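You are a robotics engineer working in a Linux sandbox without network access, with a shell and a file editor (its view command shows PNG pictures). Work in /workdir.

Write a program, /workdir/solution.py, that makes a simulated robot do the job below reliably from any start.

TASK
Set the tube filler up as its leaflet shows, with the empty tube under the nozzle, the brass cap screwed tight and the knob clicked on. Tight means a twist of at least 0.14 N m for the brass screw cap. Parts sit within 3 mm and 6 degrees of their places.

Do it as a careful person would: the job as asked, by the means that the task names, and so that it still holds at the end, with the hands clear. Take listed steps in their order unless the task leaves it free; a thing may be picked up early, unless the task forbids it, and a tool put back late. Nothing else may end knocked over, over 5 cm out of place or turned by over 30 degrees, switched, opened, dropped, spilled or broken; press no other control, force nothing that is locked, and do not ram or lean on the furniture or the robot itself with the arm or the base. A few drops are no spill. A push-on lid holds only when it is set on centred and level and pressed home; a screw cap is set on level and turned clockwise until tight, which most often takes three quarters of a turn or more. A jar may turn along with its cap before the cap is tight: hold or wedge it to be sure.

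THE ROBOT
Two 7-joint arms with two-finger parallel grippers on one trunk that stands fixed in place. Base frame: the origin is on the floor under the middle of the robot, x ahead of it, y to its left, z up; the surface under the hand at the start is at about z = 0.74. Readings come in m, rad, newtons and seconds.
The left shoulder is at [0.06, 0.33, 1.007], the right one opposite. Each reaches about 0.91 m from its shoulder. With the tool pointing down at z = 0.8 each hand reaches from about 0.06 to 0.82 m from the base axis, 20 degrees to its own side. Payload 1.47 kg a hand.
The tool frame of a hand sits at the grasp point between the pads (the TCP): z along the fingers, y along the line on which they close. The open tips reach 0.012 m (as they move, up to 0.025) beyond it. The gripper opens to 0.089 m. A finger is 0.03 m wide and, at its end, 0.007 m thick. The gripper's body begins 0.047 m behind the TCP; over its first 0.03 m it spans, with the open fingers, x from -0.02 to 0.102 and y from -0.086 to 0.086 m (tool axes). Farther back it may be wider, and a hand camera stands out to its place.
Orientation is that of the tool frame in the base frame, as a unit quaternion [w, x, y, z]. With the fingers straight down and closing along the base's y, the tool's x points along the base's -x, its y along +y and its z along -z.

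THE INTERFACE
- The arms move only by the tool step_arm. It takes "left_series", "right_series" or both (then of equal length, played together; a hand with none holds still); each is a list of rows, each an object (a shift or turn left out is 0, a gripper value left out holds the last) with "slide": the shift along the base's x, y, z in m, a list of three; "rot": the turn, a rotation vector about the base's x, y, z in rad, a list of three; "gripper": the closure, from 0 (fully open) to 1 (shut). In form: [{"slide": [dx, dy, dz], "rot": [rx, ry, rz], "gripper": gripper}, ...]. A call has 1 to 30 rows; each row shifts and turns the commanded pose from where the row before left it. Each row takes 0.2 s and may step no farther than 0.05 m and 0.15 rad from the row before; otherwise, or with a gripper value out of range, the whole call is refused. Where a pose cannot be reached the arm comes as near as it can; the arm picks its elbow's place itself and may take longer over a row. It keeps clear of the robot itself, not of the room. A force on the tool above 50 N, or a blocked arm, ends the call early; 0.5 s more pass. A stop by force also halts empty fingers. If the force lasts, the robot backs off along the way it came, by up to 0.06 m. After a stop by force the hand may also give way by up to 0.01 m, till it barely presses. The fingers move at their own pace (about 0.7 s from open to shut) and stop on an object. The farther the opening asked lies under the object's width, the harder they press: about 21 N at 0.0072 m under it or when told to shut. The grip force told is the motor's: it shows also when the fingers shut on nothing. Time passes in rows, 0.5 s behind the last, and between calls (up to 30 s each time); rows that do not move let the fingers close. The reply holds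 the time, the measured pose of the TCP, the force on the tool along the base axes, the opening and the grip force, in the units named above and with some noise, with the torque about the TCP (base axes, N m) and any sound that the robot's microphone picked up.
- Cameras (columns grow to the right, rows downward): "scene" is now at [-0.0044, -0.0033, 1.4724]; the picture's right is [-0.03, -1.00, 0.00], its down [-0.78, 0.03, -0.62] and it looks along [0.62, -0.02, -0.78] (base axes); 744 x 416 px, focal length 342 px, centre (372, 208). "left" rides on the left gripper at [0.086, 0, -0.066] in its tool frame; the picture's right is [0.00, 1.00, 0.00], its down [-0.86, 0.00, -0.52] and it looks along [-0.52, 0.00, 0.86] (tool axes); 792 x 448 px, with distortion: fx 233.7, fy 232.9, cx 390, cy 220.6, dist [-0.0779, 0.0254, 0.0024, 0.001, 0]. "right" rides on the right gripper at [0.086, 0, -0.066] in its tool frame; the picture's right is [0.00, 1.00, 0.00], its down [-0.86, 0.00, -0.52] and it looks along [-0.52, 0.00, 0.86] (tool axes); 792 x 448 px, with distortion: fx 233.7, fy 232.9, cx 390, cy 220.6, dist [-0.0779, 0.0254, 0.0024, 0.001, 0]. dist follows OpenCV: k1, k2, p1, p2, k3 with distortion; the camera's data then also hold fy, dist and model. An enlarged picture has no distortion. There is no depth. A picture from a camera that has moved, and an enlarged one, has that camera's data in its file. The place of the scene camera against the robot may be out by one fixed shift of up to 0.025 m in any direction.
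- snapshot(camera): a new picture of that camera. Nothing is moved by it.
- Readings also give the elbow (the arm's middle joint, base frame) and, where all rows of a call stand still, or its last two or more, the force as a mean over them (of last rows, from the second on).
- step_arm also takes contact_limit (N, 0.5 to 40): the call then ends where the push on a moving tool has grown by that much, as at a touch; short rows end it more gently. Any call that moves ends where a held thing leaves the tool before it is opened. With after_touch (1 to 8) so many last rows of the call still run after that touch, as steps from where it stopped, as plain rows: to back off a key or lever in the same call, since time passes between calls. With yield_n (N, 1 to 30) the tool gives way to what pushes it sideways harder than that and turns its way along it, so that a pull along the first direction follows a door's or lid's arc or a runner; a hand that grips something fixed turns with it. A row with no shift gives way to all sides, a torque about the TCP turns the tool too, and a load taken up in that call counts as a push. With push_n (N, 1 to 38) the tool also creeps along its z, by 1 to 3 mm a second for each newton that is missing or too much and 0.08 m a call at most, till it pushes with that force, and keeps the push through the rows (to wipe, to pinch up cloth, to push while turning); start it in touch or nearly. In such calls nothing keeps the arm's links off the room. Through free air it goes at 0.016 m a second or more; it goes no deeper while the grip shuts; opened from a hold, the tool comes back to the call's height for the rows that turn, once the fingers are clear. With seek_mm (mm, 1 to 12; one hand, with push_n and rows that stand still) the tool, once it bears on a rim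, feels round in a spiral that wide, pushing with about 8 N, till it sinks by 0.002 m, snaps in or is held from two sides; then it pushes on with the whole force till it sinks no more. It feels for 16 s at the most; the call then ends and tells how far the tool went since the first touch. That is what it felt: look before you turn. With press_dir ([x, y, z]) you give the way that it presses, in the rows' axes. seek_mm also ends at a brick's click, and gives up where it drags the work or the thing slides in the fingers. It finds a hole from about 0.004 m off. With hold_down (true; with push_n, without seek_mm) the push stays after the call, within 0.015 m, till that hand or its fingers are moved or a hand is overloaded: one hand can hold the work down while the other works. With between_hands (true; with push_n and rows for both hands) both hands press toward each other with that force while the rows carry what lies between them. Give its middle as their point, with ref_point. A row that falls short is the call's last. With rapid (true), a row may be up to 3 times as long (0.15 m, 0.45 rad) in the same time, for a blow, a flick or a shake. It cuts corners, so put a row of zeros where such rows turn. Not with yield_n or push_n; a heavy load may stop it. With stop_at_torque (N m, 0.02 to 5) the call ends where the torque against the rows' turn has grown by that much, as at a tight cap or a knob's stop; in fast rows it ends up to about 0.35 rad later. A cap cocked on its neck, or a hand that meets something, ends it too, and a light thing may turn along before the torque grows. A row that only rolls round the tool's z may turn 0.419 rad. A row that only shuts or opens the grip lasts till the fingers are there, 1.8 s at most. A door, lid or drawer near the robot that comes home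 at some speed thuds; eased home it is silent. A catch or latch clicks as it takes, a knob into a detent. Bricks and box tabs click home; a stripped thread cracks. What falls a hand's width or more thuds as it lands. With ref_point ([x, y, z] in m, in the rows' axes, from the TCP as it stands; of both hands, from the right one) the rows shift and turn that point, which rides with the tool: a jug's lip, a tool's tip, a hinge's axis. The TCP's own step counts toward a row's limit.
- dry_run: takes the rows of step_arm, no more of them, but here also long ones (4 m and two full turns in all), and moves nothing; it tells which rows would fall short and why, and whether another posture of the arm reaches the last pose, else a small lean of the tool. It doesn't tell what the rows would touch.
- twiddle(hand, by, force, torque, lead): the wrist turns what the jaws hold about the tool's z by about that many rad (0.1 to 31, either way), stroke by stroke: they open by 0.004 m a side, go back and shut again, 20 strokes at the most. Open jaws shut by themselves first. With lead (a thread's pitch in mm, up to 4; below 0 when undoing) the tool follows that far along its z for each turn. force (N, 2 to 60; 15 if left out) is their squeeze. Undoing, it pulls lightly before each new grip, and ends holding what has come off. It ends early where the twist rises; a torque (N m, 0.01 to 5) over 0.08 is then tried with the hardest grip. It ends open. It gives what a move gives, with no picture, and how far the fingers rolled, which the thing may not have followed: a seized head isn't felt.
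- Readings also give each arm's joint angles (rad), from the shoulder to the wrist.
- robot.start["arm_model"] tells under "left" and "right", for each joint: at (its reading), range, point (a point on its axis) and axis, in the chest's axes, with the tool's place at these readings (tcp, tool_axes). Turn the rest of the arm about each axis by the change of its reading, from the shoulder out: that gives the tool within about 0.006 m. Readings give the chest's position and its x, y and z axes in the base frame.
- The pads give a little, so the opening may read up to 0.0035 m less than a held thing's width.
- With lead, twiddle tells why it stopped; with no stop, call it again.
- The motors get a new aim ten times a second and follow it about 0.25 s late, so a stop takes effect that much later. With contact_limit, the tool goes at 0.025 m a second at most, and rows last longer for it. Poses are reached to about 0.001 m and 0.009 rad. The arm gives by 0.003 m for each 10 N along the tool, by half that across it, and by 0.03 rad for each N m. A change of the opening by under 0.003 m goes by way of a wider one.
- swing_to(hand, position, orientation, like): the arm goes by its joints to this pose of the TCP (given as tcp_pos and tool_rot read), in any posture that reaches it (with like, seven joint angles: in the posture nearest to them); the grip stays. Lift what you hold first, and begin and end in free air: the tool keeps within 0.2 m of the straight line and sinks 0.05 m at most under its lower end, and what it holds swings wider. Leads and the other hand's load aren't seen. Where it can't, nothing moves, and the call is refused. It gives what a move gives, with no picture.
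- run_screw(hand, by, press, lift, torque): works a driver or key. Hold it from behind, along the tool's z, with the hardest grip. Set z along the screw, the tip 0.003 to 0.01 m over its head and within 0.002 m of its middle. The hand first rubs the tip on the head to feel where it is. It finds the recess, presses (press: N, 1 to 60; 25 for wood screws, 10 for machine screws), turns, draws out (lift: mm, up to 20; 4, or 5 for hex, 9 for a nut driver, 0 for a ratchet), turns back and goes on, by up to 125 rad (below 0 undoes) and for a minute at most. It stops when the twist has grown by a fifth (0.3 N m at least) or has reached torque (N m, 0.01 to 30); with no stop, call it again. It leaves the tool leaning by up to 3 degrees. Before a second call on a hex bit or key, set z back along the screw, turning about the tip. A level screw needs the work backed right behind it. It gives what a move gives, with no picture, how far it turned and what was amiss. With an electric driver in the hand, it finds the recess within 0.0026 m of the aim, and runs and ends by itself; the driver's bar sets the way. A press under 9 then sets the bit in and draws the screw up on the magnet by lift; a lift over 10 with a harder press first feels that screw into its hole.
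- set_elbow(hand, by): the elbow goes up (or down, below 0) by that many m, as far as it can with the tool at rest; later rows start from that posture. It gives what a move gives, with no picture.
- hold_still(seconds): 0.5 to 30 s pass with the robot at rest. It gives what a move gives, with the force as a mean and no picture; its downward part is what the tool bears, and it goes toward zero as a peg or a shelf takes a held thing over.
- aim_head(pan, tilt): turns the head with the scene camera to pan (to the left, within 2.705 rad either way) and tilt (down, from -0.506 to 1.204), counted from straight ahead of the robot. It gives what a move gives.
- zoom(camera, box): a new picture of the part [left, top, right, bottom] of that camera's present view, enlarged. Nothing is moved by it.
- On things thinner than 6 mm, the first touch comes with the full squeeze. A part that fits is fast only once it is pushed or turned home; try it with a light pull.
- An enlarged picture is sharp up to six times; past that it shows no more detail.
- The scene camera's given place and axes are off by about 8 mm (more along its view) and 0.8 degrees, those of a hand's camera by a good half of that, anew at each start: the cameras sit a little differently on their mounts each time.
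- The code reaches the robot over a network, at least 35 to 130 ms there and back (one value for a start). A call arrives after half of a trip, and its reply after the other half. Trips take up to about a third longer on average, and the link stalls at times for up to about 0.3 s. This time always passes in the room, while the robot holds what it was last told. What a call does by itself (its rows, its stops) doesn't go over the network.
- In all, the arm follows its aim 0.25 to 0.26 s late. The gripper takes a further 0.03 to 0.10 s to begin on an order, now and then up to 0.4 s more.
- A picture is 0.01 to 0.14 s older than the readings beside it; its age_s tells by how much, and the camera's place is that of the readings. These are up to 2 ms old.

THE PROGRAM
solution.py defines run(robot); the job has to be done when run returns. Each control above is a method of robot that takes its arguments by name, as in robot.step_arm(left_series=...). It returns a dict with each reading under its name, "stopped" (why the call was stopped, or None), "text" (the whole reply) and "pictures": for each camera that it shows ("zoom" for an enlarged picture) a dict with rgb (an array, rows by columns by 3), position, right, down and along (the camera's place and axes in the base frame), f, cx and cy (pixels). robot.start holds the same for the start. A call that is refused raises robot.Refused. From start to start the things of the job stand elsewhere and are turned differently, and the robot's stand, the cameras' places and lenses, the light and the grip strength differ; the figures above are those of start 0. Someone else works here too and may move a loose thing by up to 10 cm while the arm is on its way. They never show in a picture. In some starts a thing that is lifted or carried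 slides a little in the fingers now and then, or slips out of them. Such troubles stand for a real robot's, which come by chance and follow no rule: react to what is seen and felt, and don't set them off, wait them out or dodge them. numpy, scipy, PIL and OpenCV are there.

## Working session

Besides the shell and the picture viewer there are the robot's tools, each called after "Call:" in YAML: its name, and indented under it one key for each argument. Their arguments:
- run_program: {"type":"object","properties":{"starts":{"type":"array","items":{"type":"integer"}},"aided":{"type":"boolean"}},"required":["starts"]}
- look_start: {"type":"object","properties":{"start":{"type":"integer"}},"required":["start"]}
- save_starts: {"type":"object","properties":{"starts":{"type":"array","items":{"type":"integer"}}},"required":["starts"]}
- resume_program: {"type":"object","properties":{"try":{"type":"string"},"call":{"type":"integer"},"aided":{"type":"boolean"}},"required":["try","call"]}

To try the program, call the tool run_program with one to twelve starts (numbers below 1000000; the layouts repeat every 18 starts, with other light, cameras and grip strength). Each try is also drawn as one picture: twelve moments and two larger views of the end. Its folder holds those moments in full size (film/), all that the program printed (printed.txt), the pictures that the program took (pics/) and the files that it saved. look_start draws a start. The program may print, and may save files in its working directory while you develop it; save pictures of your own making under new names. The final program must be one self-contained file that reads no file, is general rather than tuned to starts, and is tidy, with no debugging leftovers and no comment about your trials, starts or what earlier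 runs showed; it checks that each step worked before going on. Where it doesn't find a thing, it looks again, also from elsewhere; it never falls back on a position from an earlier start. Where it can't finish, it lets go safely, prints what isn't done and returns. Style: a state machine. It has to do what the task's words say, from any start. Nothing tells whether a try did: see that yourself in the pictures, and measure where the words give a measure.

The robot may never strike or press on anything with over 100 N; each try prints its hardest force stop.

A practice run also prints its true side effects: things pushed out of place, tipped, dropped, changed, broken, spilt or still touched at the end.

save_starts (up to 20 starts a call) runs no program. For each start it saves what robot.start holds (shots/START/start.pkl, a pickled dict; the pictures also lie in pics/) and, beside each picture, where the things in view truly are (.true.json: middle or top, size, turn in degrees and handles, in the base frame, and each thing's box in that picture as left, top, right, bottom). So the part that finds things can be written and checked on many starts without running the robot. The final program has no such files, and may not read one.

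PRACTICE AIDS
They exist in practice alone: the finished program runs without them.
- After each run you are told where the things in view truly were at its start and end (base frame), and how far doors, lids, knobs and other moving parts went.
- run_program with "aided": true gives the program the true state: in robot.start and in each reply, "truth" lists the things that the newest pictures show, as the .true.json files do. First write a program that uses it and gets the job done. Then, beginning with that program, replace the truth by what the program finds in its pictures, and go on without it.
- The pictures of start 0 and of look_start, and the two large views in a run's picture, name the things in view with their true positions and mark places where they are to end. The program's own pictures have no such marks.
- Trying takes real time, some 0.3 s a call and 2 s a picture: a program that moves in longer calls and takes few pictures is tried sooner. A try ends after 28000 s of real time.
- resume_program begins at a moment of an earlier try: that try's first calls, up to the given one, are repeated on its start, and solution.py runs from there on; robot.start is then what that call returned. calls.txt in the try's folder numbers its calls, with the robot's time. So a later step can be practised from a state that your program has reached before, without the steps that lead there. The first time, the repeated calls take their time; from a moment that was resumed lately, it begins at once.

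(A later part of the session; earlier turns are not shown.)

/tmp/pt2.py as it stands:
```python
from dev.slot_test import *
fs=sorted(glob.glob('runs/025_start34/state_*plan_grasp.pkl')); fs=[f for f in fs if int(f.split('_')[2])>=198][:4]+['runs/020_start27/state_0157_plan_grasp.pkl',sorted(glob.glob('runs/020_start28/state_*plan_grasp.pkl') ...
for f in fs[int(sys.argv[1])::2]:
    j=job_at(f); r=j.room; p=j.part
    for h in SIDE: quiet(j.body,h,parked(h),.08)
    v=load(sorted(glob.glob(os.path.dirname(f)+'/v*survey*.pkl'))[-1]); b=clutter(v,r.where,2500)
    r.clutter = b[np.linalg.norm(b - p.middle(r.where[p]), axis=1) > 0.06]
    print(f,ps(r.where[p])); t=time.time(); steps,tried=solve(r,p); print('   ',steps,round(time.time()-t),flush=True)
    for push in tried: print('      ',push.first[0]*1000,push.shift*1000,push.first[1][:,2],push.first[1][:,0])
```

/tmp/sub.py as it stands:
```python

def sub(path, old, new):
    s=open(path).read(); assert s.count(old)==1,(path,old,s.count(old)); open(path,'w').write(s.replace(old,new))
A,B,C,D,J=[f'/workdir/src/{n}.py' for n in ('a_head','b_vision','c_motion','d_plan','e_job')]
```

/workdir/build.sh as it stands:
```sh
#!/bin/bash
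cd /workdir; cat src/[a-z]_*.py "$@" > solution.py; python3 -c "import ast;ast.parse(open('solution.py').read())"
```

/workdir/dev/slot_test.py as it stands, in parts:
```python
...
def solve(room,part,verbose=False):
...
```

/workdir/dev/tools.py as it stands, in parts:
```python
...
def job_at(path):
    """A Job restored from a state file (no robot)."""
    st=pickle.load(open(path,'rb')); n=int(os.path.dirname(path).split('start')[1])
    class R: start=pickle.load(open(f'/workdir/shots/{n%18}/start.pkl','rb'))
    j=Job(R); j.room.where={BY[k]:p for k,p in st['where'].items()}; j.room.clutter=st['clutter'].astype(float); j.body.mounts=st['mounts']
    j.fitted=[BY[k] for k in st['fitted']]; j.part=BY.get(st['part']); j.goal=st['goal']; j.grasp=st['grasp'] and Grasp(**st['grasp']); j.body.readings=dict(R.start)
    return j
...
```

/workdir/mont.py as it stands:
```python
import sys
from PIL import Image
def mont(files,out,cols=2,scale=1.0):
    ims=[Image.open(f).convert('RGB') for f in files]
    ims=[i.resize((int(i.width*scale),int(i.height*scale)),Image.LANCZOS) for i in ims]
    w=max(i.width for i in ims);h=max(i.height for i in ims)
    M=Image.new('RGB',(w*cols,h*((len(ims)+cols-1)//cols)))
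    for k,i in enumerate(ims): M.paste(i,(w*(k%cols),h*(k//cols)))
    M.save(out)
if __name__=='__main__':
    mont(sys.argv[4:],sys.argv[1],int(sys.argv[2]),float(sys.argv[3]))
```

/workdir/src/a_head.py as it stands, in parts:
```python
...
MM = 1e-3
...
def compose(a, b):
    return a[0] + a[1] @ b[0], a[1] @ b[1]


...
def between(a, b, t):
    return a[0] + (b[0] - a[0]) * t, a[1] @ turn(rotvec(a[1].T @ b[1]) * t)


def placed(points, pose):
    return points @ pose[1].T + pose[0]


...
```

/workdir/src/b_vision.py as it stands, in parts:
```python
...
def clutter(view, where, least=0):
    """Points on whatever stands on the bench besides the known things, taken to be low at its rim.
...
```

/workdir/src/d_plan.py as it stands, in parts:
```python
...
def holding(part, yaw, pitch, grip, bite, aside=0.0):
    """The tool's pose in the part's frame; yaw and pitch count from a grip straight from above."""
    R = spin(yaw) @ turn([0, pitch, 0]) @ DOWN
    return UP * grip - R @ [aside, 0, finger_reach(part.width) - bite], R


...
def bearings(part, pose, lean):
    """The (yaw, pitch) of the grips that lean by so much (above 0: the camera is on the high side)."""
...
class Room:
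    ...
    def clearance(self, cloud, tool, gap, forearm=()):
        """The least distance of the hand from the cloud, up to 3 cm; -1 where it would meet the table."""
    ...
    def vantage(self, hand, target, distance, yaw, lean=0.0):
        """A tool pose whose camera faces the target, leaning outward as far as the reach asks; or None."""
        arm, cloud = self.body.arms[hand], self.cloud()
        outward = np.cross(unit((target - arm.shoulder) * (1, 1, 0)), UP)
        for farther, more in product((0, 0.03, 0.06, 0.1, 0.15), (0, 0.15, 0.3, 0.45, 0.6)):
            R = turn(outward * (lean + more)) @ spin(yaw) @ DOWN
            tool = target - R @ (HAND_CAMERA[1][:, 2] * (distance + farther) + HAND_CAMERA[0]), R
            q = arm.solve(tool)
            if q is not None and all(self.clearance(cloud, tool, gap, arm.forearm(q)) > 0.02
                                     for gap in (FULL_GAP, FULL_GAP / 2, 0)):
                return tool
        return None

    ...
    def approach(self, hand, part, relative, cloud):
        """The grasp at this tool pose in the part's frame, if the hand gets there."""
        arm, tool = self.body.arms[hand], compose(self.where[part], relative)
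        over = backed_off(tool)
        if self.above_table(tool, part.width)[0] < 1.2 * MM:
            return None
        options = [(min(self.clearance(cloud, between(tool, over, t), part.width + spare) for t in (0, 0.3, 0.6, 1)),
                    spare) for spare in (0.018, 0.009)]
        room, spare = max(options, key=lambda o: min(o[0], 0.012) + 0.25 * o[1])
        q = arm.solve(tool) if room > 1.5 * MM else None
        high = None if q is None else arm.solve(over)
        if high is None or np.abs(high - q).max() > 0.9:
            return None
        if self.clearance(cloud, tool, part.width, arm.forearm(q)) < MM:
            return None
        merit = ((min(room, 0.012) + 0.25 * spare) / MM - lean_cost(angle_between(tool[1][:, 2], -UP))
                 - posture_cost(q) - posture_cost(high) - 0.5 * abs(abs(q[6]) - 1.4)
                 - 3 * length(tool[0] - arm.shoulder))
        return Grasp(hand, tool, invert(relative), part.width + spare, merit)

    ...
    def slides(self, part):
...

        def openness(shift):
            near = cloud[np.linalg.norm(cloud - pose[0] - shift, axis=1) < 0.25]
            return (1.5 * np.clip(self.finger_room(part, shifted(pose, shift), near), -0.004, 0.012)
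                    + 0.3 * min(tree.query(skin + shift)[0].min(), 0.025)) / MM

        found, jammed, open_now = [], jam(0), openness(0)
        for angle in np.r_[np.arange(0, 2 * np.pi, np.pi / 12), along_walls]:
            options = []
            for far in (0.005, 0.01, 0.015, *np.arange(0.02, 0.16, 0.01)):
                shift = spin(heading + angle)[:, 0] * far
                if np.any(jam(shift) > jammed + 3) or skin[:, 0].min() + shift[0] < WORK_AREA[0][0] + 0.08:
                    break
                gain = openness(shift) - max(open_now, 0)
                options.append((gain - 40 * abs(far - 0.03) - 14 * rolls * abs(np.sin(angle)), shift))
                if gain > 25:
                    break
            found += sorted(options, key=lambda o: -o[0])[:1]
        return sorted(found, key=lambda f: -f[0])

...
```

```bash
cd /workdir; cat > /tmp/pt3.py <<'E'
from dev.slot_test import *
j=job_at('runs/025_start34/state_0219_plan_grasp.pkl'); r=j.room; p=j.part; r.clutter=r.clutter[:0]; pose=r.where[p]
print({t.name:(q[0]*1000).round() for t,q in r.where.items()})
for grip in (27,45,62,74,80):
  for yaw,pitch in bearings(p,pose,0):
    out=[]
    for aside in (-8,0,8):
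      tool=compose(pose,holding(p,yaw,pitch,grip*MM,0,aside*MM))
      c={t.name[-5:]:r.clearance(placed(t.skin,q),tool,p.width+.009) for t,q in r.where.items() if t is not p}; k=min(c,key=c.get); out.append('%s %.1f'%(k,c[k]*1000))
    print(grip,'%.2f'%yaw,tool[1][:,2].round(2),out)
E
export PYTHONPATH=$PYTHONPATH:/workdir; python3 /tmp/pt3.py
```

```text
{'base': array([534.,  50., 740.]), 'palm knob': array([ 507., -139.,  740.]), 'brass screw cap': array([645., -63., 740.]), 'piston': array([384.,  15., 740.]), 'steel barrel': array([670.,  20., 740.]), 'brass nozzle': array([595.,  58., 740.]), 'rack': array([489., 221., 740.]), 'battens': array([584., 228., 740.]), 'yoke': array([580., 421., 740.]), 'tube socket': array([534.,  50., 754.]), 'empty tube': array([533., 134., 750.])}
27 3.14 [ 0. -0. -1.] ['rack -4.2', 'rack -4.2', 'rack -4.2']
27 3.40 [-0.26  0.01 -0.97] ['rack -0.8', 'rack -0.8', 'rack -0.8']
27 3.67 [-0.5   0.03 -0.87] ['base -1000.0', 'base -1000.0', 'base -1000.0']
27 5.76 [ 0.5  -0.03 -0.87] ['base -1000.0', 'base -1000.0', 'base -1000.0']
27 6.02 [ 0.26 -0.01 -0.97] ['rack -6.3', 'rack -6.3', 'rack -6.5']
27 6.28 [ 0. -0. -1.] ['base -15.9', 'base -15.9', 'base -15.9']
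27 6.54 [-0.26  0.01 -0.97] ['base -2.8', 'base -2.8', 'base -2.8']
27 6.81 [-0.5   0.03 -0.87] ['base -1000.0', 'base -1000.0', 'base -1000.0']
27 8.90 [ 0.5  -0.03 -0.87] ['base -1000.0', 'base -1000.0', 'base -1000.0']
27 9.16 [ 0.26 -0.01 -0.97] ['rack -6.5', 'rack -6.3', 'rack -6.3']
45 3.14 [ 0. -0. -1.] ['rack -3.4', 'rack -3.8', 'rack -4.2']
45 3.40 [-0.26  0.01 -0.97] ['ttens -2.2', 'ttens -1.9', 'rack -0.8']
45 3.67 [-0.5   0.03 -0.87] ['base -1000.0', 'base -1000.0', 'base -1000.0']
45 5.76 [ 0.5  -0.03 -0.87] ['base -1000.0', 'base -1000.0', 'base -1000.0']
45 6.02 [ 0.26 -0.01 -0.97] ['rack -6.5', 'rack -6.5', 'rack -6.3']
45 6.28 [ 0. -0. -1.] ['base -15.9', 'base -15.9', 'base -15.9']
45 6.54 [-0.26  0.01 -0.97] ['base -2.8', 'base -2.8', 'base -2.8']
45 6.81 [-0.5   0.03 -0.87] ['base -1000.0', 'base -1000.0', 'base -1000.0']
45 8.90 [ 0.5  -0.03 -0.87] ['base -1000.0', 'base -1000.0', 'base -1000.0']
45 9.16 [ 0.26 -0.01 -0.97] ['rack -6.3', 'rack -6.5', 'rack -6.5']
62 3.14 [ 0. -0. -1.] ['rack -2.7', 'rack -3.0', 'rack -3.4']
62 3.40 [-0.26  0.01 -0.97] ['ttens -2.2', 'ttens -2.2', 'ttens -2.2']
62 3.67 [-0.5   0.03 -0.87] ['base -1000.0', 'base -1000.0', 'base -1000.0']
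62 5.76 [ 0.5  -0.03 -0.87] ['base -1000.0', 'base -1000.0', 'base -1000.0']
62 6.02 [ 0.26 -0.01 -0.97] ['rack -6.3', 'rack -6.5', 'rack -6.5']
62 6.28 [ 0. -0. -1.] ['base -15.9', 'base -15.9', 'base -15.9']
62 6.54 [-0.26  0.01 -0.97] ['base -2.8', 'base -2.8', 'base -2.8']
62 6.81 [-0.5   0.03 -0.87] ['base -1000.0', 'base -1000.0', 'base -1000.0']
62 8.90 [ 0.5  -0.03 -0.87] ['base -1000.0', 'base -1000.0', 'base -1000.0']
62 9.16 [ 0.26 -0.01 -0.97] ['rack -6.5', 'rack -6.5', 'rack -6.3']
74 3.14 [ 0. -0. -1.] ['rack -2.1', 'rack -2.5', 'rack -2.9']
74 3.40 [-0.26  0.01 -0.97] ['rack 1.0', 'ttens -2.2', 'ttens -2.2']
74 3.67 [-0.5   0.03 -0.87] ['base -1000.0', 'base -1000.0', 'base -1000.0']
74 5.76 [ 0.5  -0.03 -0.87] ['base -1000.0', 'base -1000.0', 'base -1000.0']
74 6.02 [ 0.26 -0.01 -0.97] ['rack -6.5', 'rack -6.4', 'rack -6.4']
74 6.28 [ 0. -0. -1.] ['base -15.9', 'base -15.8', 'base -13.7']
74 6.54 [-0.26  0.01 -0.97] ['base -2.8', 'base -2.8', 'base -2.8']
74 6.81 [-0.5   0.03 -0.87] ['base -1000.0', 'base -1000.0', 'base -1000.0']
74 8.90 [ 0.5  -0.03 -0.87] ['base -1000.0', 'base -1000.0', 'base -1000.0']
74 9.16 [ 0.26 -0.01 -0.97] ['rack -6.4', 'rack -6.4', 'rack -6.5']
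80 3.14 [ 0. -0. -1.] ['rack -1.9', 'rack -2.3', 'rack -2.5']
80 3.40 [-0.26  0.01 -0.97] ['rack 1.4', 'rack 1.0', 'ttens -2.2']
80 3.67 [-0.5   0.03 -0.87] ['base -1000.0', 'base -1000.0', 'base -1000.0']
80 5.76 [ 0.5  -0.03 -0.87] ['base -1000.0', 'base -1000.0', 'base -1000.0']
80 6.02 [ 0.26 -0.01 -0.97] ['rack -6.4', 'rack -6.4', 'rack -6.4']
80 6.28 [ 0. -0. -1.] ['base -15.9', 'base -15.1', 'base -8.3']
80 6.54 [-0.26  0.01 -0.97] ['base -2.8', 'base -2.8', 'base -2.5']
80 6.81 [-0.5   0.03 -0.87] ['base -1000.0', 'base -1000.0', 'base -1000.0']
80 8.90 [ 0.5  -0.03 -0.87] ['base -1000.0', 'base -1000.0', 'base -1000.0']
80 9.16 [ 0.26 -0.01 -0.97] ['rack -6.4', 'rack -6.4', 'rack -6.4']
```

```bash
cd /workdir; cat > /tmp/ed5.py <<'E'
exec(open('/tmp/sub.py').read())
sub(D,'''        options = [(min(self.clearance(cloud, between(tool, over, t), part.width + spare) for t in (0, 0.3, 0.6, 1)),
                    spare) for spare in (0.018, 0.009)]
        room, spare = max(options, key=lambda o: min(o[0], 0.012) + 0.25 * o[1])
''','''        options = []
        for spare in (0.018, 0.009, 0.005):
            room = min(self.clearance(cloud, between(tool, over, t), part.width + spare) for t in (0, 0.3, 0.6, 1))
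            options += [(room, spare)] * bool(room > 1.2 * MM)
            if room > 0.012 or spare < 0.01 and not -MM < room <= 1.2 * MM:
                break
        if not options:
            return None
        room, spare = max(options, key=lambda o: min(o[0], 0.012) + 0.25 * o[1])
''')
sub(D,'''        q = arm.solve(tool) if room > 1.5 * MM else None
        high = None if q is None else arm.solve(over)
''','''        q = arm.solve(tool)
        high = None if q is None else arm.solve(over)
''')
E
python3 /tmp/ed5.py; export PYTHONPATH=$PYTHONPATH:/workdir OMP_NUM_THREADS=1; (timeout 550 python3 /tmp/pt2.py 0 > /tmp/w1.txt 2>&1 & timeout 550 python3 /tmp/pt2.py 1 > /tmp/w2.txt 2>&1; wait); cat /tmp/w1.txt /tmp/w2.txt | grep -v '^      '; ./build.sh dev/trace.py dev/drops.py
```

```text
runs/025_start34/state_0198_plan_grasp.pkl [532.4 146.6 750. ] tilt 90.0 az 86
    ['G-3'] 3
runs/025_start34/state_0242_plan_grasp.pkl [532.7 134.  750. ] tilt 90.0 az 87
    ['G-3'] 10
runs/020_start27/state_0157_plan_grasp.pkl [549.7 146.4 750. ] tilt 90.0 az -95
    ['push18/160mm', 'G-4'] 15
runs/020_start30/state_0167_plan_grasp.pkl [517.3  55.2 750. ] tilt 90.0 az 81
    ['push24/100mm', 'G-4'] 18
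runs/025_start34/state_0219_plan_grasp.pkl [532.6 133.9 750. ] tilt 90.0 az 87
    ['G-3'] 9
runs/025_start34/state_0262_plan_grasp.pkl [519.3 135.1 750. ] tilt 90.0 az 86
    ['push-5/5mm', 'push-21/5mm', 'push-17/5mm', 'STUCK'] 96
runs/020_start28/state_0543_plan_grasp.pkl [517.5  51.2 750. ] tilt 90.0 az -8
    ['aside yoke', 'G-0'] 17
```

Call:
run_program:
  starts: [35,36,37,38,39,40]

```text
start 35: the program ran to its end; ended at 2220 s after 615 calls; force stops 1, the hardest at 52 N; side effects: none; picture: runs/026_start35/film.png
truly, at the start (base frame, m): tube socket middle [0.419, 0.204, 0.761], turned 75.0 degrees; empty paint tube middle [0.489, 0.252, 0.785], turned -90.0 degrees; yoke middle [0.584, 0.228, 0.756], turned -90.0 degrees; brass nozzle middle [0.655, 0.057, 0.76], turned 24.0 degrees; steel barrel middle [0.678, -0.067, 0.771], turned -76.0 degrees; piston middle [0.491, -0.114, 0.781], turned -121.0 degrees; brass screw cap middle [0.4, 0.092, 0.747], turned 170.0 degrees; palm knob middle [0.422, -0.079, 0.752], turned 34.0 degrees; brass-gear roll middle [0.527, -0.33, 0.774], turned -90.0 degrees; two-gear roll middle [0.599, -0.325, 0.774], turned -90.0 degrees
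truly, at the end (base frame, m): tube socket middle [0.534, 0.05, 0.775], turned 59.0 degrees; empty paint tube middle [0.489, 0.251, 0.785], turned -104.0 degrees; yoke middle [0.584, 0.228, 0.756], turned -90.0 degrees; brass nozzle middle [0.655, 0.057, 0.76], turned 24.0 degrees; steel barrel middle [0.678, -0.067, 0.771], turned -76.0 degrees; piston middle [0.491, -0.114, 0.781], turned -121.0 degrees; brass screw cap middle [0.4, 0.092, 0.747], turned 170.0 degrees; palm knob middle [0.422, -0.079, 0.752], turned 34.0 degrees; brass-gear roll middle [0.527, -0.33, 0.774], turned -90.0 degrees; bearing comb middle [0.549, -0.69, 0.759], turned -90.0 degrees
carry: the tube socket slipped out of the right hand
carry: the empty tube slipped out of the left hand
make_room: there is no way to get at the empty tube
look_for: the empty tube is nowhere to be seen
study: the left hand was stopped in row 30 (left hand): the force on the tool passed its limit at 52 N (the readings are from after the stop); the commanded pose is now the measured one
make_room: there is no way to get at the empty tube
Not done: fitting the empty tube, fitting the yoke, fitting the brass nozzle, fitting the steel barrel, fitting the piston, fitting the brass screw cap, fitting the palm knob, tightening the cap

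start 36: the program ran to its end; ended at 1034 s after 383 calls; force stops 0; side effects: none; picture: runs/026_start36/film.png
truly, at the start (base frame, m): tube socket middle [0.676, 0.144, 0.761], turned -179.0 degrees; empty paint tube middle [0.489, 0.252, 0.785], turned -90.0 degrees; yoke middle [0.584, 0.228, 0.756], turned -90.0 degrees; brass nozzle middle [0.636, 0.083, 0.76], turned 84.0 degrees; steel barrel middle [0.725, -0.079, 0.771], turned 121.0 degrees; piston middle [0.428, -0.158, 0.781], turned 27.0 degrees; brass screw cap middle [0.42, -0.032, 0.747], turned 75.0 degrees; palm knob middle [0.506, -0.085, 0.752], turned -19.0 degrees; brass-gear roll middle [0.527, -0.33, 0.774], turned -90.0 degrees; two-gear roll middle [0.599, -0.325, 0.774], turned -90.0 degrees
truly, at the end (base frame, m): tube socket middle [0.501, -0.179, 0.756], turned -180.0 degrees; empty paint tube middle [0.489, 0.252, 0.785], turned -90.0 degrees; yoke middle [0.584, 0.228, 0.756], turned -90.0 degrees; brass nozzle middle [0.636, 0.083, 0.76], turned 84.0 degrees; steel barrel middle [0.725, -0.079, 0.771], turned 121.0 degrees; piston middle [0.428, -0.158, 0.781], turned 27.0 degrees; brass screw cap middle [0.42, -0.032, 0.747], turned 75.0 degrees; palm knob middle [0.506, -0.085, 0.752], turned -19.0 degrees; brass-gear roll middle [0.527, -0.33, 0.774], turned -90.0 degrees; bearing comb middle [0.549, -0.69, 0.759], turned -90.0 degrees
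carry: the tube socket slipped out of the left hand
Not done: fitting the tube socket, fitting the empty tube, fitting the yoke, fitting the brass nozzle, fitting the steel barrel, fitting the piston, fitting the brass screw cap, fitting the palm knob, tightening the cap

start 37: the program ran to its end; ended at 2644 s after 872 calls; force stops 0; side effects: none; picture: runs/026_start37/film.png
truly, at the start (base frame, m): tube socket middle [0.486, 0.11, 0.761], turned -55.0 degrees; empty paint tube middle [0.589, 0.152, 0.785], turned -90.0 degrees; yoke middle [0.684, 0.128, 0.756], turned -90.0 degrees; brass nozzle middle [0.697, -0.081, 0.76], turned -78.0 degrees; steel barrel middle [0.557, -0.209, 0.771], turned 64.0 degrees; piston middle [0.786, -0.064, 0.781], turned 114.0 degrees; brass screw cap middle [0.789, 0.015, 0.747], turned 111.0 degrees; palm knob middle [0.551, -0.022, 0.752], turned -61.0 degrees; brass-gear roll middle [0.627, -0.43, 0.774], turned -90.0 degrees
truly, at the end (base frame, m): tube socket middle [0.634, -0.05, 0.775], turned -71.0 degrees; empty paint tube middle [0.634, -0.05, 0.8], turned 179.0 degrees; yoke middle [0.635, -0.049, 0.852], turned -90.0 degrees; brass nozzle middle [0.635, -0.049, 0.85], turned 10.0 degrees; steel barrel middle [0.475, -0.915, 0.763], turned -79.0 degrees; piston middle [0.837, -0.111, 0.781], turned -105.0 degrees; brass screw cap middle [0.789, 0.015, 0.747], turned 111.0 degrees; palm knob middle [0.541, -0.023, 0.752], turned -90.0 degrees; brass-gear roll middle [0.627, -0.43, 0.774], turned -90.0 degrees
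carry: the tube socket slipped out of the left hand
carry: the empty tube slipped out of the left hand
carry: the yoke slipped out of the left hand
take: the brass nozzle slipped out of the right hand
carry: the brass nozzle slipped out of the right hand
carry: the steel barrel slipped out of the right hand
look_for: the steel barrel is nowhere to be seen
look_for: the steel barrel is nowhere to be seen
look_for: the steel barrel is nowhere to be seen
Not done: fitting the steel barrel, fitting the piston, fitting the brass screw cap, fitting the palm knob, tightening the cap

start 38: the program ran to its end; ended at 2323 s after 960 calls; force stops 0; side effects: tf barrel was dropped, not set down; tf gland was dropped, not set down; tf nozzle was dropped, not set down; picture: runs/026_start38/film.png
truly, at the start (base frame, m): tube socket middle [0.729, -0.102, 0.761], turned -151.0 degrees; empty paint tube middle [0.539, 0.202, 0.785], turned -90.0 degrees; yoke middle [0.634, 0.178, 0.756], turned -90.0 degrees; brass nozzle middle [0.377, 0.0, 0.76], turned 47.0 degrees; steel barrel middle [0.635, -0.153, 0.771], turned 179.0 degrees; piston middle [0.459, -0.231, 0.781], turned 167.0 degrees; brass screw cap middle [0.718, -0.014, 0.747], turned 180.0 degrees; palm knob middle [0.585, -0.251, 0.752], turned -24.0 degrees; brass-gear roll middle [0.577, -0.38, 0.774], turned -90.0 degrees; two-gear roll middle [0.649, -0.375, 0.774], turned -90.0 degrees; black-gear roll middle [0.721, -0.372, 0.774], turned -90.0 degrees
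truly, at the end (base frame, m): tube socket middle [0.584, 0.0, 0.775], turned 52.0 degrees; empty paint tube middle [0.583, 0.001, 0.8], turned -3.0 degrees; yoke middle [0.584, 0.001, 0.852], turned -90.0 degrees; brass nozzle middle [0.584, 0.001, 0.85], turned 73.0 degrees; steel barrel middle [0.584, 0.002, 0.893], turned 141.0 degrees; piston middle [0.584, 0.002, 0.912], turned -177.0 degrees; brass screw cap middle [0.584, 0.002, 0.921], turned -157.0 degrees; palm knob middle [0.584, 0.002, 0.953], turned 19.0 degrees; brass-gear roll middle [0.577, -0.38, 0.774], turned -90.0 degrees
carry: the tube socket slipped out of the right hand
carry: the tube socket slipped out of the left hand
carry: the empty tube slipped out of the left hand
put_aside: the yoke slipped out of the left hand
carry: the yoke slipped out of the left hand
carry: the brass nozzle slipped out of the right hand
carry: the steel barrel slipped out of the right hand
take: the steel barrel is not between the fingers
carry: the piston slipped out of the right hand
carry: the brass screw cap slipped out of the right hand
take: the brass screw cap slipped out of the left hand
put_aside: the brass screw cap slipped out of the left hand
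take: the brass screw cap slipped out of the right hand
carry: the palm knob slipped out of the right hand
Done: all parts are fitted, the cap is tight and the knob is clicked on.

start 39: the program ran to its end; ended at 2058 s after 854 calls; force stops 0; side effects: none; picture: runs/026_start39/film.png
truly, at the start (base frame, m): tube socket middle [0.566, 0.389, 0.761], turned -135.0 degrees; empty paint tube middle [0.539, 0.302, 0.785], turned -90.0 degrees; yoke middle [0.634, 0.278, 0.756], turned -90.0 degrees; brass nozzle middle [0.529, 0.196, 0.76], turned 23.0 degrees; steel barrel middle [0.687, -0.115, 0.771], turned 162.0 degrees; piston middle [0.718, 0.046, 0.781], turned -114.0 degrees; brass screw cap middle [0.406, 0.157, 0.747], turned -130.0 degrees; palm knob middle [0.567, -0.039, 0.752], turned -14.0 degrees; brass-gear roll middle [0.577, -0.28, 0.774], turned -90.0 degrees; two-gear roll middle [0.649, -0.275, 0.774], turned -90.0 degrees; black-gear roll middle [0.721, -0.272, 0.774], turned -90.0 degrees
truly, at the end (base frame, m): tube socket middle [0.584, 0.1, 0.775], turned -149.0 degrees; empty paint tube middle [0.583, 0.099, 0.8], turned 107.0 degrees; yoke middle [0.584, 0.099, 0.852], turned -90.0 degrees; brass nozzle middle [0.584, 0.099, 0.85], turned -99.0 degrees; steel barrel middle [0.584, 0.1, 0.893], turned -172.0 degrees; piston middle [0.584, 0.1, 0.912], turned -88.0 degrees; brass screw cap middle [0.584, 0.1, 0.921], turned -135.0 degrees; palm knob middle [0.584, 0.1, 0.953], turned 159.0 degrees; bearing comb middle [0.599, -0.64, 0.759], turned -90.0 degrees
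carry: the tube socket slipped out of the left hand
take: the tube socket is not between the fingers
carry: the empty tube slipped out of the left hand
carry: the yoke slipped out of the left hand
take: the brass nozzle is not between the fingers
take: something is in the way at the brass nozzle
carry: the brass nozzle slipped out of the left hand
carry: the steel barrel slipped out of the right hand
carry: the steel barrel slipped out of the right hand
carry: the steel barrel slipped out of the left hand
take: the steel barrel slipped out of the right hand
carry: the piston slipped out of the left hand
carry: the brass screw cap slipped out of the left hand
carry: the palm knob slipped out of the left hand
Done: all parts are fitted, the cap is tight and the knob is clicked on.

start 40: the program ran to its end; ended at 2993 s after 1107 calls; force stops 0; side effects: tf piston was dropped, not set down; tf barrel was dropped, not set down; tf nozzle was dropped, not set down; picture: runs/026_start40/film.png
truly, at the start (base frame, m): tube socket middle [0.675, -0.051, 0.761], turned -168.0 degrees; empty paint tube middle [0.489, 0.202, 0.785], turned -90.0 degrees; yoke middle [0.584, 0.178, 0.756], turned -90.0 degrees; brass nozzle middle [0.556, 0.301, 0.76], turned 129.0 degrees; steel barrel middle [0.639, 0.048, 0.771], turned -70.0 degrees; piston middle [0.562, -0.164, 0.781], turned -33.0 degrees; brass screw cap middle [0.386, -0.119, 0.747], turned 42.0 degrees; palm knob middle [0.401, 0.035, 0.752], turned 74.0 degrees
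truly, at the end (base frame, m): tube socket middle [0.534, 0.0, 0.775], turned 29.0 degrees; empty paint tube middle [0.534, 0.0, 0.8], turned -99.0 degrees; yoke middle [0.534, 0.0, 0.852], turned -90.0 degrees; brass nozzle middle [0.533, -0.001, 0.85], turned -170.0 degrees; steel barrel middle [0.533, 0.0, 0.893], turned 55.0 degrees; piston middle [0.534, 0.0, 0.912], turned -95.0 degrees; brass screw cap middle [0.533, 0.0, 0.922], turned 68.0 degrees; palm knob middle [0.534, 0.0, 0.953], turned -115.0 degrees; brass-gear roll middle [0.527, -0.38, 0.774], turned -90.0 degrees; two-gear roll middle [0.599, -0.375, 0.774], turned -90.0 degrees; bearing comb middle [0.549, -0.74, 0.759], turned -90.0 degrees
carry: the tube socket slipped out of the right hand
carry: the empty tube slipped out of the left hand
carry: the yoke slipped out of the left hand
carry: the brass nozzle slipped out of the left hand
put_aside: the brass nozzle slipped out of the left hand
put_aside: the brass nozzle slipped out of the left hand
take: the brass nozzle slipped out of the right hand
put_aside: the brass nozzle slipped out of the left hand
carry: the steel barrel slipped out of the left hand
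carry: the steel barrel slipped out of the left hand
carry: the steel barrel slipped out of the left hand
take: the steel barrel is not between the fingers
take: the steel barrel is not between the fingers
carry: the piston slipped out of the right hand
look_for: the piston is nowhere to be seen
carry: the brass screw cap slipped out of the left hand
carry: the palm knob slipped out of the right hand
Done: all parts are fitted, the cap is tight and the knob is clicked on.
```

```bash
cd /workdir; grep -v '^      #' runs/026_start35/log.txt | cut -c1-220 | sed -n '/DROP empty/,$p' | grep -v '== choose\|== recover\|== plan_grasp' | head -75
```

```text
   DROP empty tube [488.39 253.32 812.  ] tilt 0.0 az 0 2
== survey empty tube #112 t=256.9 cpu=48
== look_for empty tube #113 t=256.9 cpu=48
   changes [array([474.,   3.,   0.])]
   matches v022 [('[495.44 256.57 750.  ] tilt 90.0 az 29', 0.31), ('[551.59 -24.57 762.  ] tilt 90.0 az 18', 0.28), ('[632.85   1.36 762.  ] tilt 90.0 az -163', 0.26)]
== study empty tube #114 t=256.9 cpu=51
   recognise ['v023', 'v024'] None None believed [495.44 256.57 750.  ] tilt 90.0 az 29
== look_for empty tube #129 t=285.4 cpu=91
== study empty tube #129 t=285.4 cpu=91
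   recognise ['v025', 'v026'] None None believed [551.59 -24.57 762.  ] tilt 90.0 az 18
== look_for empty tube #144 t=350.2 cpu=143
== study empty tube #144 t=350.2 cpu=143
   recognise ['v027', 'v028'] None None believed [474.16   3.25 740.  ] tilt 0.0 az 0
== look_for empty tube #157 t=410.6 cpu=180
   matches v029 []
   matches v030 []
   matches v031 []
   matches v032 []
   matches v033 []
   matches v034 []
   matches v035 []
   matches v036 [('[183.98 121.77 740.  ] tilt 0.0 az 0', 0.4)]
== study empty tube #204 t=623.7 cpu=258
   recognise ['v037', 'v038'] None None believed [183.98 121.77 740.  ] tilt 0.0 az 0
== look_for empty tube #212 t=644.4 cpu=288
   matches v039 []
   matches v040 []
   matches v041 []
   matches v042 []
   matches v043 []
   matches v044 []
   matches v045 []
   matches v046 [('[183.73 500.99 740.  ] tilt 0.0 az 0', 0.38)]
== study empty tube #258 t=831.5 cpu=343
   recognise ['v047', 'v048'] None None believed [183.73 500.99 740.  ] tilt 0.0 az 0
== look_for empty tube #265 t=850.1 cpu=382
   matches v049 [('[ 640.85 -565.82  750.  ] tilt 90.0 az -90', 0.49), ('[ 640.58 -647.83  750.  ] tilt 90.0 az 90', 0.47)]
== study empty tube #271 t=893.4 cpu=390
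   recognise ['v050'] [0.41] [ 662.79 -642.03  812.9 ] tilt 130.6 az 80 believed [ 640.85 -565.82  750.  ] tilt 90.0 az -90
== make_room empty tube #277 t=913.9 cpu=416
   push None
!! TROUBLE there is no way to get at the empty tube
== survey empty tube #282 t=956.4 cpu=443
== study empty tube #283 t=956.4 cpu=443
   recognise ['v052', 'v053'] None None believed [ 662.79 -642.03  812.9 ] tilt 130.6 az 80
== look_for empty tube #292 t=974.7 cpu=473
   changes []
   matches v054 [('[489.84 271.75 750.  ] tilt 90.0 az 15', 0.39), ('[632.72   1.48 762.  ] tilt 90.0 az -163', 0.27)]
== study empty tube #297 t=1016.9 cpu=476
   recognise ['v055', 'v056'] None None believed [489.84 271.75 750.  ] tilt 90.0 az 15
== look_for empty tube #312 t=1046.9 cpu=526
== study empty tube #312 t=1046.9 cpu=526
   recognise ['v057', 'v058'] None None believed [632.72   1.48 762.  ] tilt 90.0 az -163
== look_for empty tube #325 t=1109.4 cpu=566
   matches v059 []
   matches v060 []
   matches v061 []
   matches v062 []
   matches v063 []
   matches v064 []
   matches v065 []
   matches v066 [('[183.76 121.68 740.  ] tilt 0.0 az 0', 0.41)]
== study empty tube #375 t=1324.3 cpu=631
   recognise ['v067', 'v068'] None None believed [183.76 121.68 740.  ] tilt 0.0 az 0
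== look_for empty tube #383 t=1344.6 cpu=659
   matches v069 []
   matches v070 []
   matches v071 []
   matches v072 []
   matches v073 []
   matches v074 []
   matches v075 []
   matches v076 []
   matches v077 [('[ 640.78 -564.12  750.  ] tilt 90.0 az -90', 0.49), ('[ 640.47 -647.12  750.  ] tilt 90.0 az 90', 0.47)]
== study empty tube #437 t=1540.4 cpu=703
```

```bash
cd /workdir; grep -B9 -A3 'passed its limit' runs/026_start35/log.txt | cut -c1-220 | head -30; ls runs/026_start35/*.jpg | tail -32 | tr '\n' ' '; python3 mont.py /tmp/m.png 3 0.75 runs/026_start35/v02[2-4]*.jpg runs/026_start35/v036*.jpg runs/026_start35/v049*.jpg runs/026_start35/v050*.jpg runs/026_start35/v07[789]*.jpg
```

```text
   recognise ['v084', 'v085'] None None believed [551.65 -24.57 762.  ] tilt 90.0 az 18
== look_for empty tube #472 t=1650.4 cpu=776
== study empty tube #472 t=1650.4 cpu=776
      #473 1682.6 step_arm r n8  [ 592.   -13.7 1019.9] F [0.2, 0.5, 0.4] gap 0.0888 0.1 q [-0.   1.2  0.   1.4  1.3] 
      #474 1689.1 step_arm r n30  [ 280.3 -520.8 1019.5] F [0.7, 0.5, 0.1] gap 0.0888 0.2 q [-0.5  2.4 -0.3  1.4 -1.9] 
      #475 1690.5 swing_to r n0  [ 280.2 -520.2 1020.3] F [-0.7, 0.3, 0.4] gap 0.0888 0.1 q [-0.   2.5 -0.   1.3 -2.3] 
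      #476 1697.1 step_arm l n30  [ 536.6  286.1 1020.4] F [0.5, 0.4, -1.0] gap 0.0887 0.0 q [ 0.8  1.9 -0.   1.3  1.6] 
      #477 1697.9 step_arm l n1  [ 536.8  284.1 1019.8] F [0.4, 0.0, 1.0] gap 0.0887 0.2 q [0.8 1.9 0.  1.3 1.7] 
      #478 1700.2 step_arm l n9  [537.4 285.  828.9] F [0.7, -0.3, 0.4] gap 0.0887 0.1 q [ 0.8  2.2 -0.3  0.8  1.9] 
      #481 1708.5 step_arm l n30  [538.4 245.1 834.8] F [3.9, -4.5, -0.7] gap 0.0884 0.0 q [ 1.3  2.1 -0.8  0.9 -0.8] ['stops so far: 1, the hardest at 52 N', 'stopped in row 30 (left hand): the force on the tool passed 
!! TROUBLE the left hand was stopped in row 30 (left hand): the force on the tool passed its limit at 52 N (the readings are from after the stop); the commanded pose is now the measured one
== recover empty tube #481 t=1708.5 cpu=776
      #482 1710.9 step_arm l n9  [537.1 248.  903.6] F [0.5, 0.4, 0.4] gap 0.0888 0.0 q [ 1.5  2.1 -0.7  1.1 -0.9] ['stops so far: 1, the hardest at 52 N']
      #483 1712.7 step_arm l n6  [ 537.   248.6 1019.8] F [-0.2, 0.4, 0.1] gap 0.0888 0.0 q [ 1.7  1.9 -0.6  1.4 -0.9] ['stops so far: 1, the hardest at 52 N']
runs/026_start35/v078_study_tube.jpg runs/026_start35/v079_study_tube.jpg runs/026_start35/v080_look_for_tube.jpg runs/026_start35/v081_look_for_tube.jpg runs/026_start35/v082_survey_tube.jpg runs/026_start35/v083_look_for_tube.jpg runs/026_start35/v084_study_tube.jpg runs/026_start35/v085_study_tube.jpg runs/026_start35/v086_study_tube.jpg runs/026_start35/v087_survey_tube.jpg runs/026_start35/v088_look_for_tube.jpg runs/026_start35/v089_look_for_tube.jpg runs/026_start35/v090_look_for_tube.jpg runs/026_start35/v091_look_for_tube.jpg runs/026_start35/v092_look_for_tube.jpg runs/026_start35/v093_look_for_tube.jpg runs/026_start35/v094_look_for_tube.jpg runs/026_start35/v095_look_for_tube.jpg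 runs/026_start35/v096_study_tube.jpg runs/026_start35/v097_study_tube.jpg runs/026_start35/v098_look_for_tube.jpg runs/026_start35/v099_look_for_tube.jpg runs/026_start35/v100_look_for_tube.jpg runs/026_start35/v101_look_for_tube.jpg runs/026_start35/v102_look_for_tube.jpg runs/026_start35/v103_look_for_tube.jpg runs/026_start35/v104_look_for_tube.jpg runs/026_start35/v105_look_for_tube.jpg runs/026_start35/v106_study_tube.jpg runs/026_start35/v107_study_tube.jpg runs/026_start35/v108_look_for_tube.jpg runs/026_start35/v109_study_tube.jpg 
```

View /tmp/m.png

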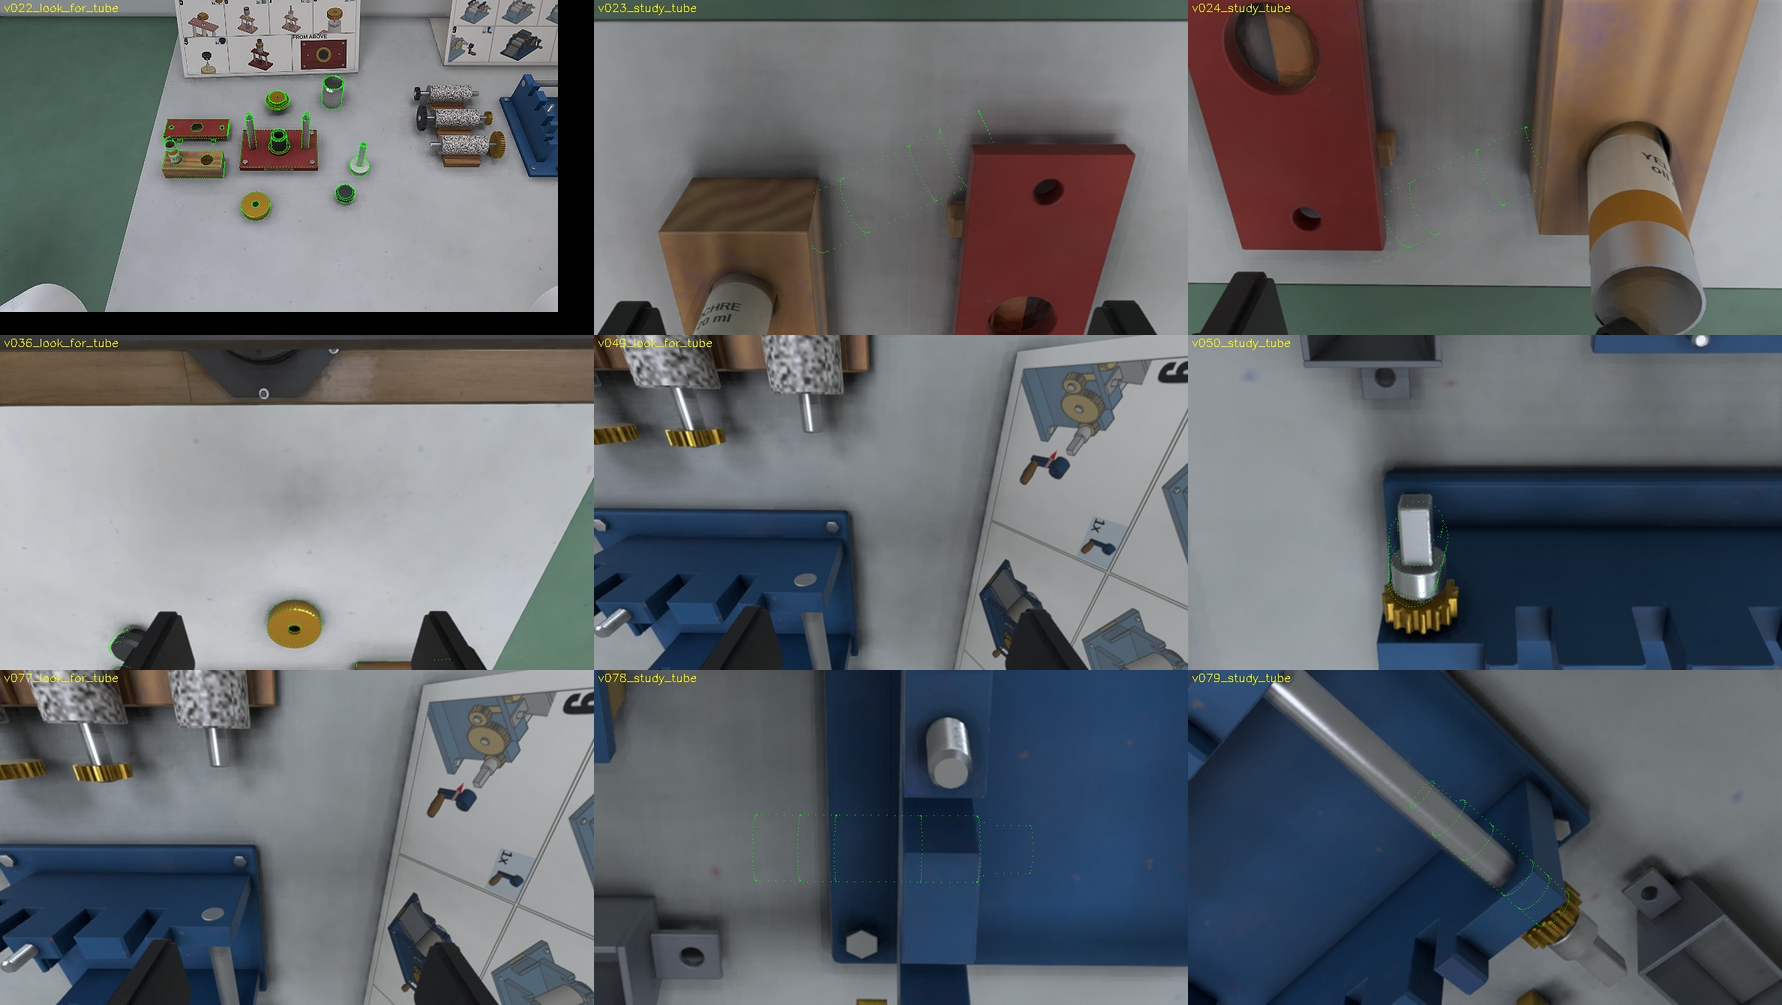

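```bash
cd /workdir; grep -v '^      #' runs/026_start36/log.txt | cut -c1-250 | sed -n '/DROP tube/,$p' | grep -v '== choose\|== recover\|== plan_grasp\|== study' | head -48; python3 mont.py /tmp/m.png 3 0.75 runs/026_start36/v01[3-9]*.jpg runs/026_start36/v02[0-4]*.jpg
```

```text
   DROP tube socket [596.76  76.51 825.92] tilt 1.6 az -10 6
== survey tube socket #55 t=144.6 cpu=42
== look_for tube socket #56 t=144.6 cpu=42
   changes [array([668.,  36.,   0.]), array([649., 131.,   0.])]
   matches v012 [('[658.84  42.49 756.  ] tilt 90.0 az -10', 0.92), ('[700.04  35.19 756.  ] tilt 90.0 az 170', 0.82), ('[700.01  36.19 756.  ] tilt 90.0 az 172', 0.81)]
   recognise ['v013', 'v014'] [0.64, 0.7] [656.15  41.93 756.  ] tilt 90.0 az -10 believed [658.84  42.49 756.  ] tilt 90.0 az -10
== take tube socket #67 t=166.3 cpu=77
   reached tube socket right kind ('right', np.float64(-1.72), np.float64(0.029), np.float64(0.011), 0, 0) lean 0.15 yaw -0.18 merit 20.3 [656.37  42.11 756.  ] tilt 90.0 az -10 0.86 held [28.67  0.    9.37]
== carry tube socket #82 t=233.6 cpu=78
== put_aside tube socket #82 t=233.6 cpu=78
   sight v016 0.84 held [28.69  0.24  9.6 ] slid [-0.64  0.16  0.  ] pose [ 495.11 -160.17  785.51] tilt 90.0 az -76 stack [0. 0. 0.]
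   recognise ['v017', 'v018'] [0.74, 0.8] [ 491.91 -159.46  756.  ] tilt 90.0 az -76 believed [ 495.13 -158.95  755.84] tilt 89.9 az -75
== take tube socket #102 t=269.0 cpu=105
   reached tube socket right kind ('right', np.float64(-1.57), np.float64(0.029), np.float64(0.011), 0, 0) lean 0.00 yaw -1.32 merit 24.4 [ 492.24 -159.88  756.  ] tilt 90.0 az -75 0.92 held [29.   0.  13.7]
== carry tube socket #112 t=313.7 cpu=105
== put_aside tube socket #112 t=313.7 cpu=105
   sight v020 0.91 held [29.    0.12 13.74] slid [ 0.39  0.24 -0.2 ] pose [ 494.21 -159.92  786.03] tilt 90.2 az -75 stack [0. 0. 0.]
   recognise ['v021', 'v022'] [0.85, 0.71] [ 495.22 -159.2   756.  ] tilt 90.0 az -75 believed [ 494.81 -159.73  755.86] tilt 90.1 az -75
== take tube socket #129 t=337.6 cpu=132
   reached tube socket right kind ('right', np.float64(-1.57), np.float64(0.029), np.float64(0.011), 0, 0) lean 0.00 yaw -1.31 merit 24.4 [ 495.67 -159.35  756.  ] tilt 90.0 az -75 0.94 held [29.   0.  13.7]
== carry tube socket #139 t=384.7 cpu=133
== put_aside tube socket #139 t=384.7 cpu=133
   sight v024 0.86 held [28.89  0.22 14.21] slid [ 0.3   0.09 -0.13] pose [ 494.42 -158.79  785.9 ] tilt 90.5 az -76 stack [0. 0. 0.]
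   recognise ['v025', 'v026'] [0.88, 0.69] [ 494.04 -159.83  756.  ] tilt 90.0 az -75 believed [ 494.01 -159.36  755.97] tilt 90.0 az -75
== take tube socket #156 t=408.7 cpu=164
   reached tube socket right kind ('right', np.float64(-1.57), np.float64(0.029), np.float64(0.011), 0, 0) lean 0.00 yaw -1.31 merit 24.4 [ 494.39 -159.55  756.  ] tilt 90.0 az -75 0.93 held [29.   0.  13.7]
== carry tube socket #167 t=460.2 cpu=164
== put_aside tube socket #167 t=460.2 cpu=164
   sight v028 0.88 held [28.63  0.3  13.83] slid [-0.39  0.24 -0.05] pose [ 495.1  -159.58  786.49] tilt 90.6 az -75 stack [0. 0. 0.]
   recognise ['v029', 'v030'] [0.71, 0.81] [ 495.79 -159.26  756.  ] tilt 90.0 az -76 believed [ 495.59 -159.02  755.81] tilt 90.1 az -75
== take tube socket #186 t=493.0 cpu=195
   reached tube socket right kind ('right', np.float64(-1.57), np.float64(0.029), np.float64(0.011), 0, 0) lean 0.00 yaw -1.31 merit 24.4 [ 495.79 -159.12  756.  ] tilt 90.0 az -75 0.89 held [29.   0.  13.7]
== carry tube socket #197 t=541.3 cpu=195
== put_aside tube socket #197 t=541.3 cpu=195
   sight v032 0.89 held [28.99  0.25 13.98] slid [-0.24  0.26  0.01] pose [ 494.49 -159.09  786.42] tilt 89.8 az -75 stack [0. 0. 0.]
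   recognise ['v033', 'v034'] [0.72, 0.8] [ 495.85 -160.03  756.  ] tilt 90.0 az -75 believed [ 495.46 -159.73  755.76] tilt 89.9 az -75
== take tube socket #216 t=574.1 cpu=229
   reached tube socket right kind ('right', np.float64(-1.57), np.float64(0.029), np.float64(0.011), 0, 0) lean 0.00 yaw -1.31 merit 24.4 [ 496.16 -160.02  756.  ] tilt 90.0 az -75 0.92 held [29.   0.  13.7]
== carry tube socket #227 t=622.8 cpu=229
== put_aside tube socket #227 t=622.8 cpu=229
   sight v036 0.86 held [28.19  0.26 13.24] slid [ 0.25  0.26 -0.05] pose [ 494.48 -159.54  786.02] tilt 90.3 az -75 stack [0. 0. 0.]
   recognise ['v037', 'v038'] [0.87, 0.69] [ 495.13 -159.59  756.  ] tilt 90.0 az -75 believed [ 494.79 -159.58  756.1 ] tilt 90.2 az -75
== take tube socket #244 t=646.7 cpu=260
   reached tube socket right kind ('right', np.float64(-1.57), np.float64(0.029), np.float64(0.011), 0, 0) lean 0.00 yaw -1.32 merit 24.4 [ 495.04 -159.38  756.  ] tilt 90.0 az -75 0.92 held [29.   0.  13.7]
== carry tube socket #255 t=698.2 cpu=261
== put_aside tube socket #255 t=698.2 cpu=261
   sight v040 0.9 held [29.72  0.19 13.26] slid [ 0.14  0.23 -0.1 ] pose [ 500.65 -158.56  786.18] tilt 90.6 az -91 stack [0. 0. 0.]
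   recognise ['v041', 'v042'] [0.74, 0.76] [ 500.22 -158.28  756.  ] tilt 90.0 az -90 believed [ 500.28 -158.15  755.87] tilt 90.2 az -90
```

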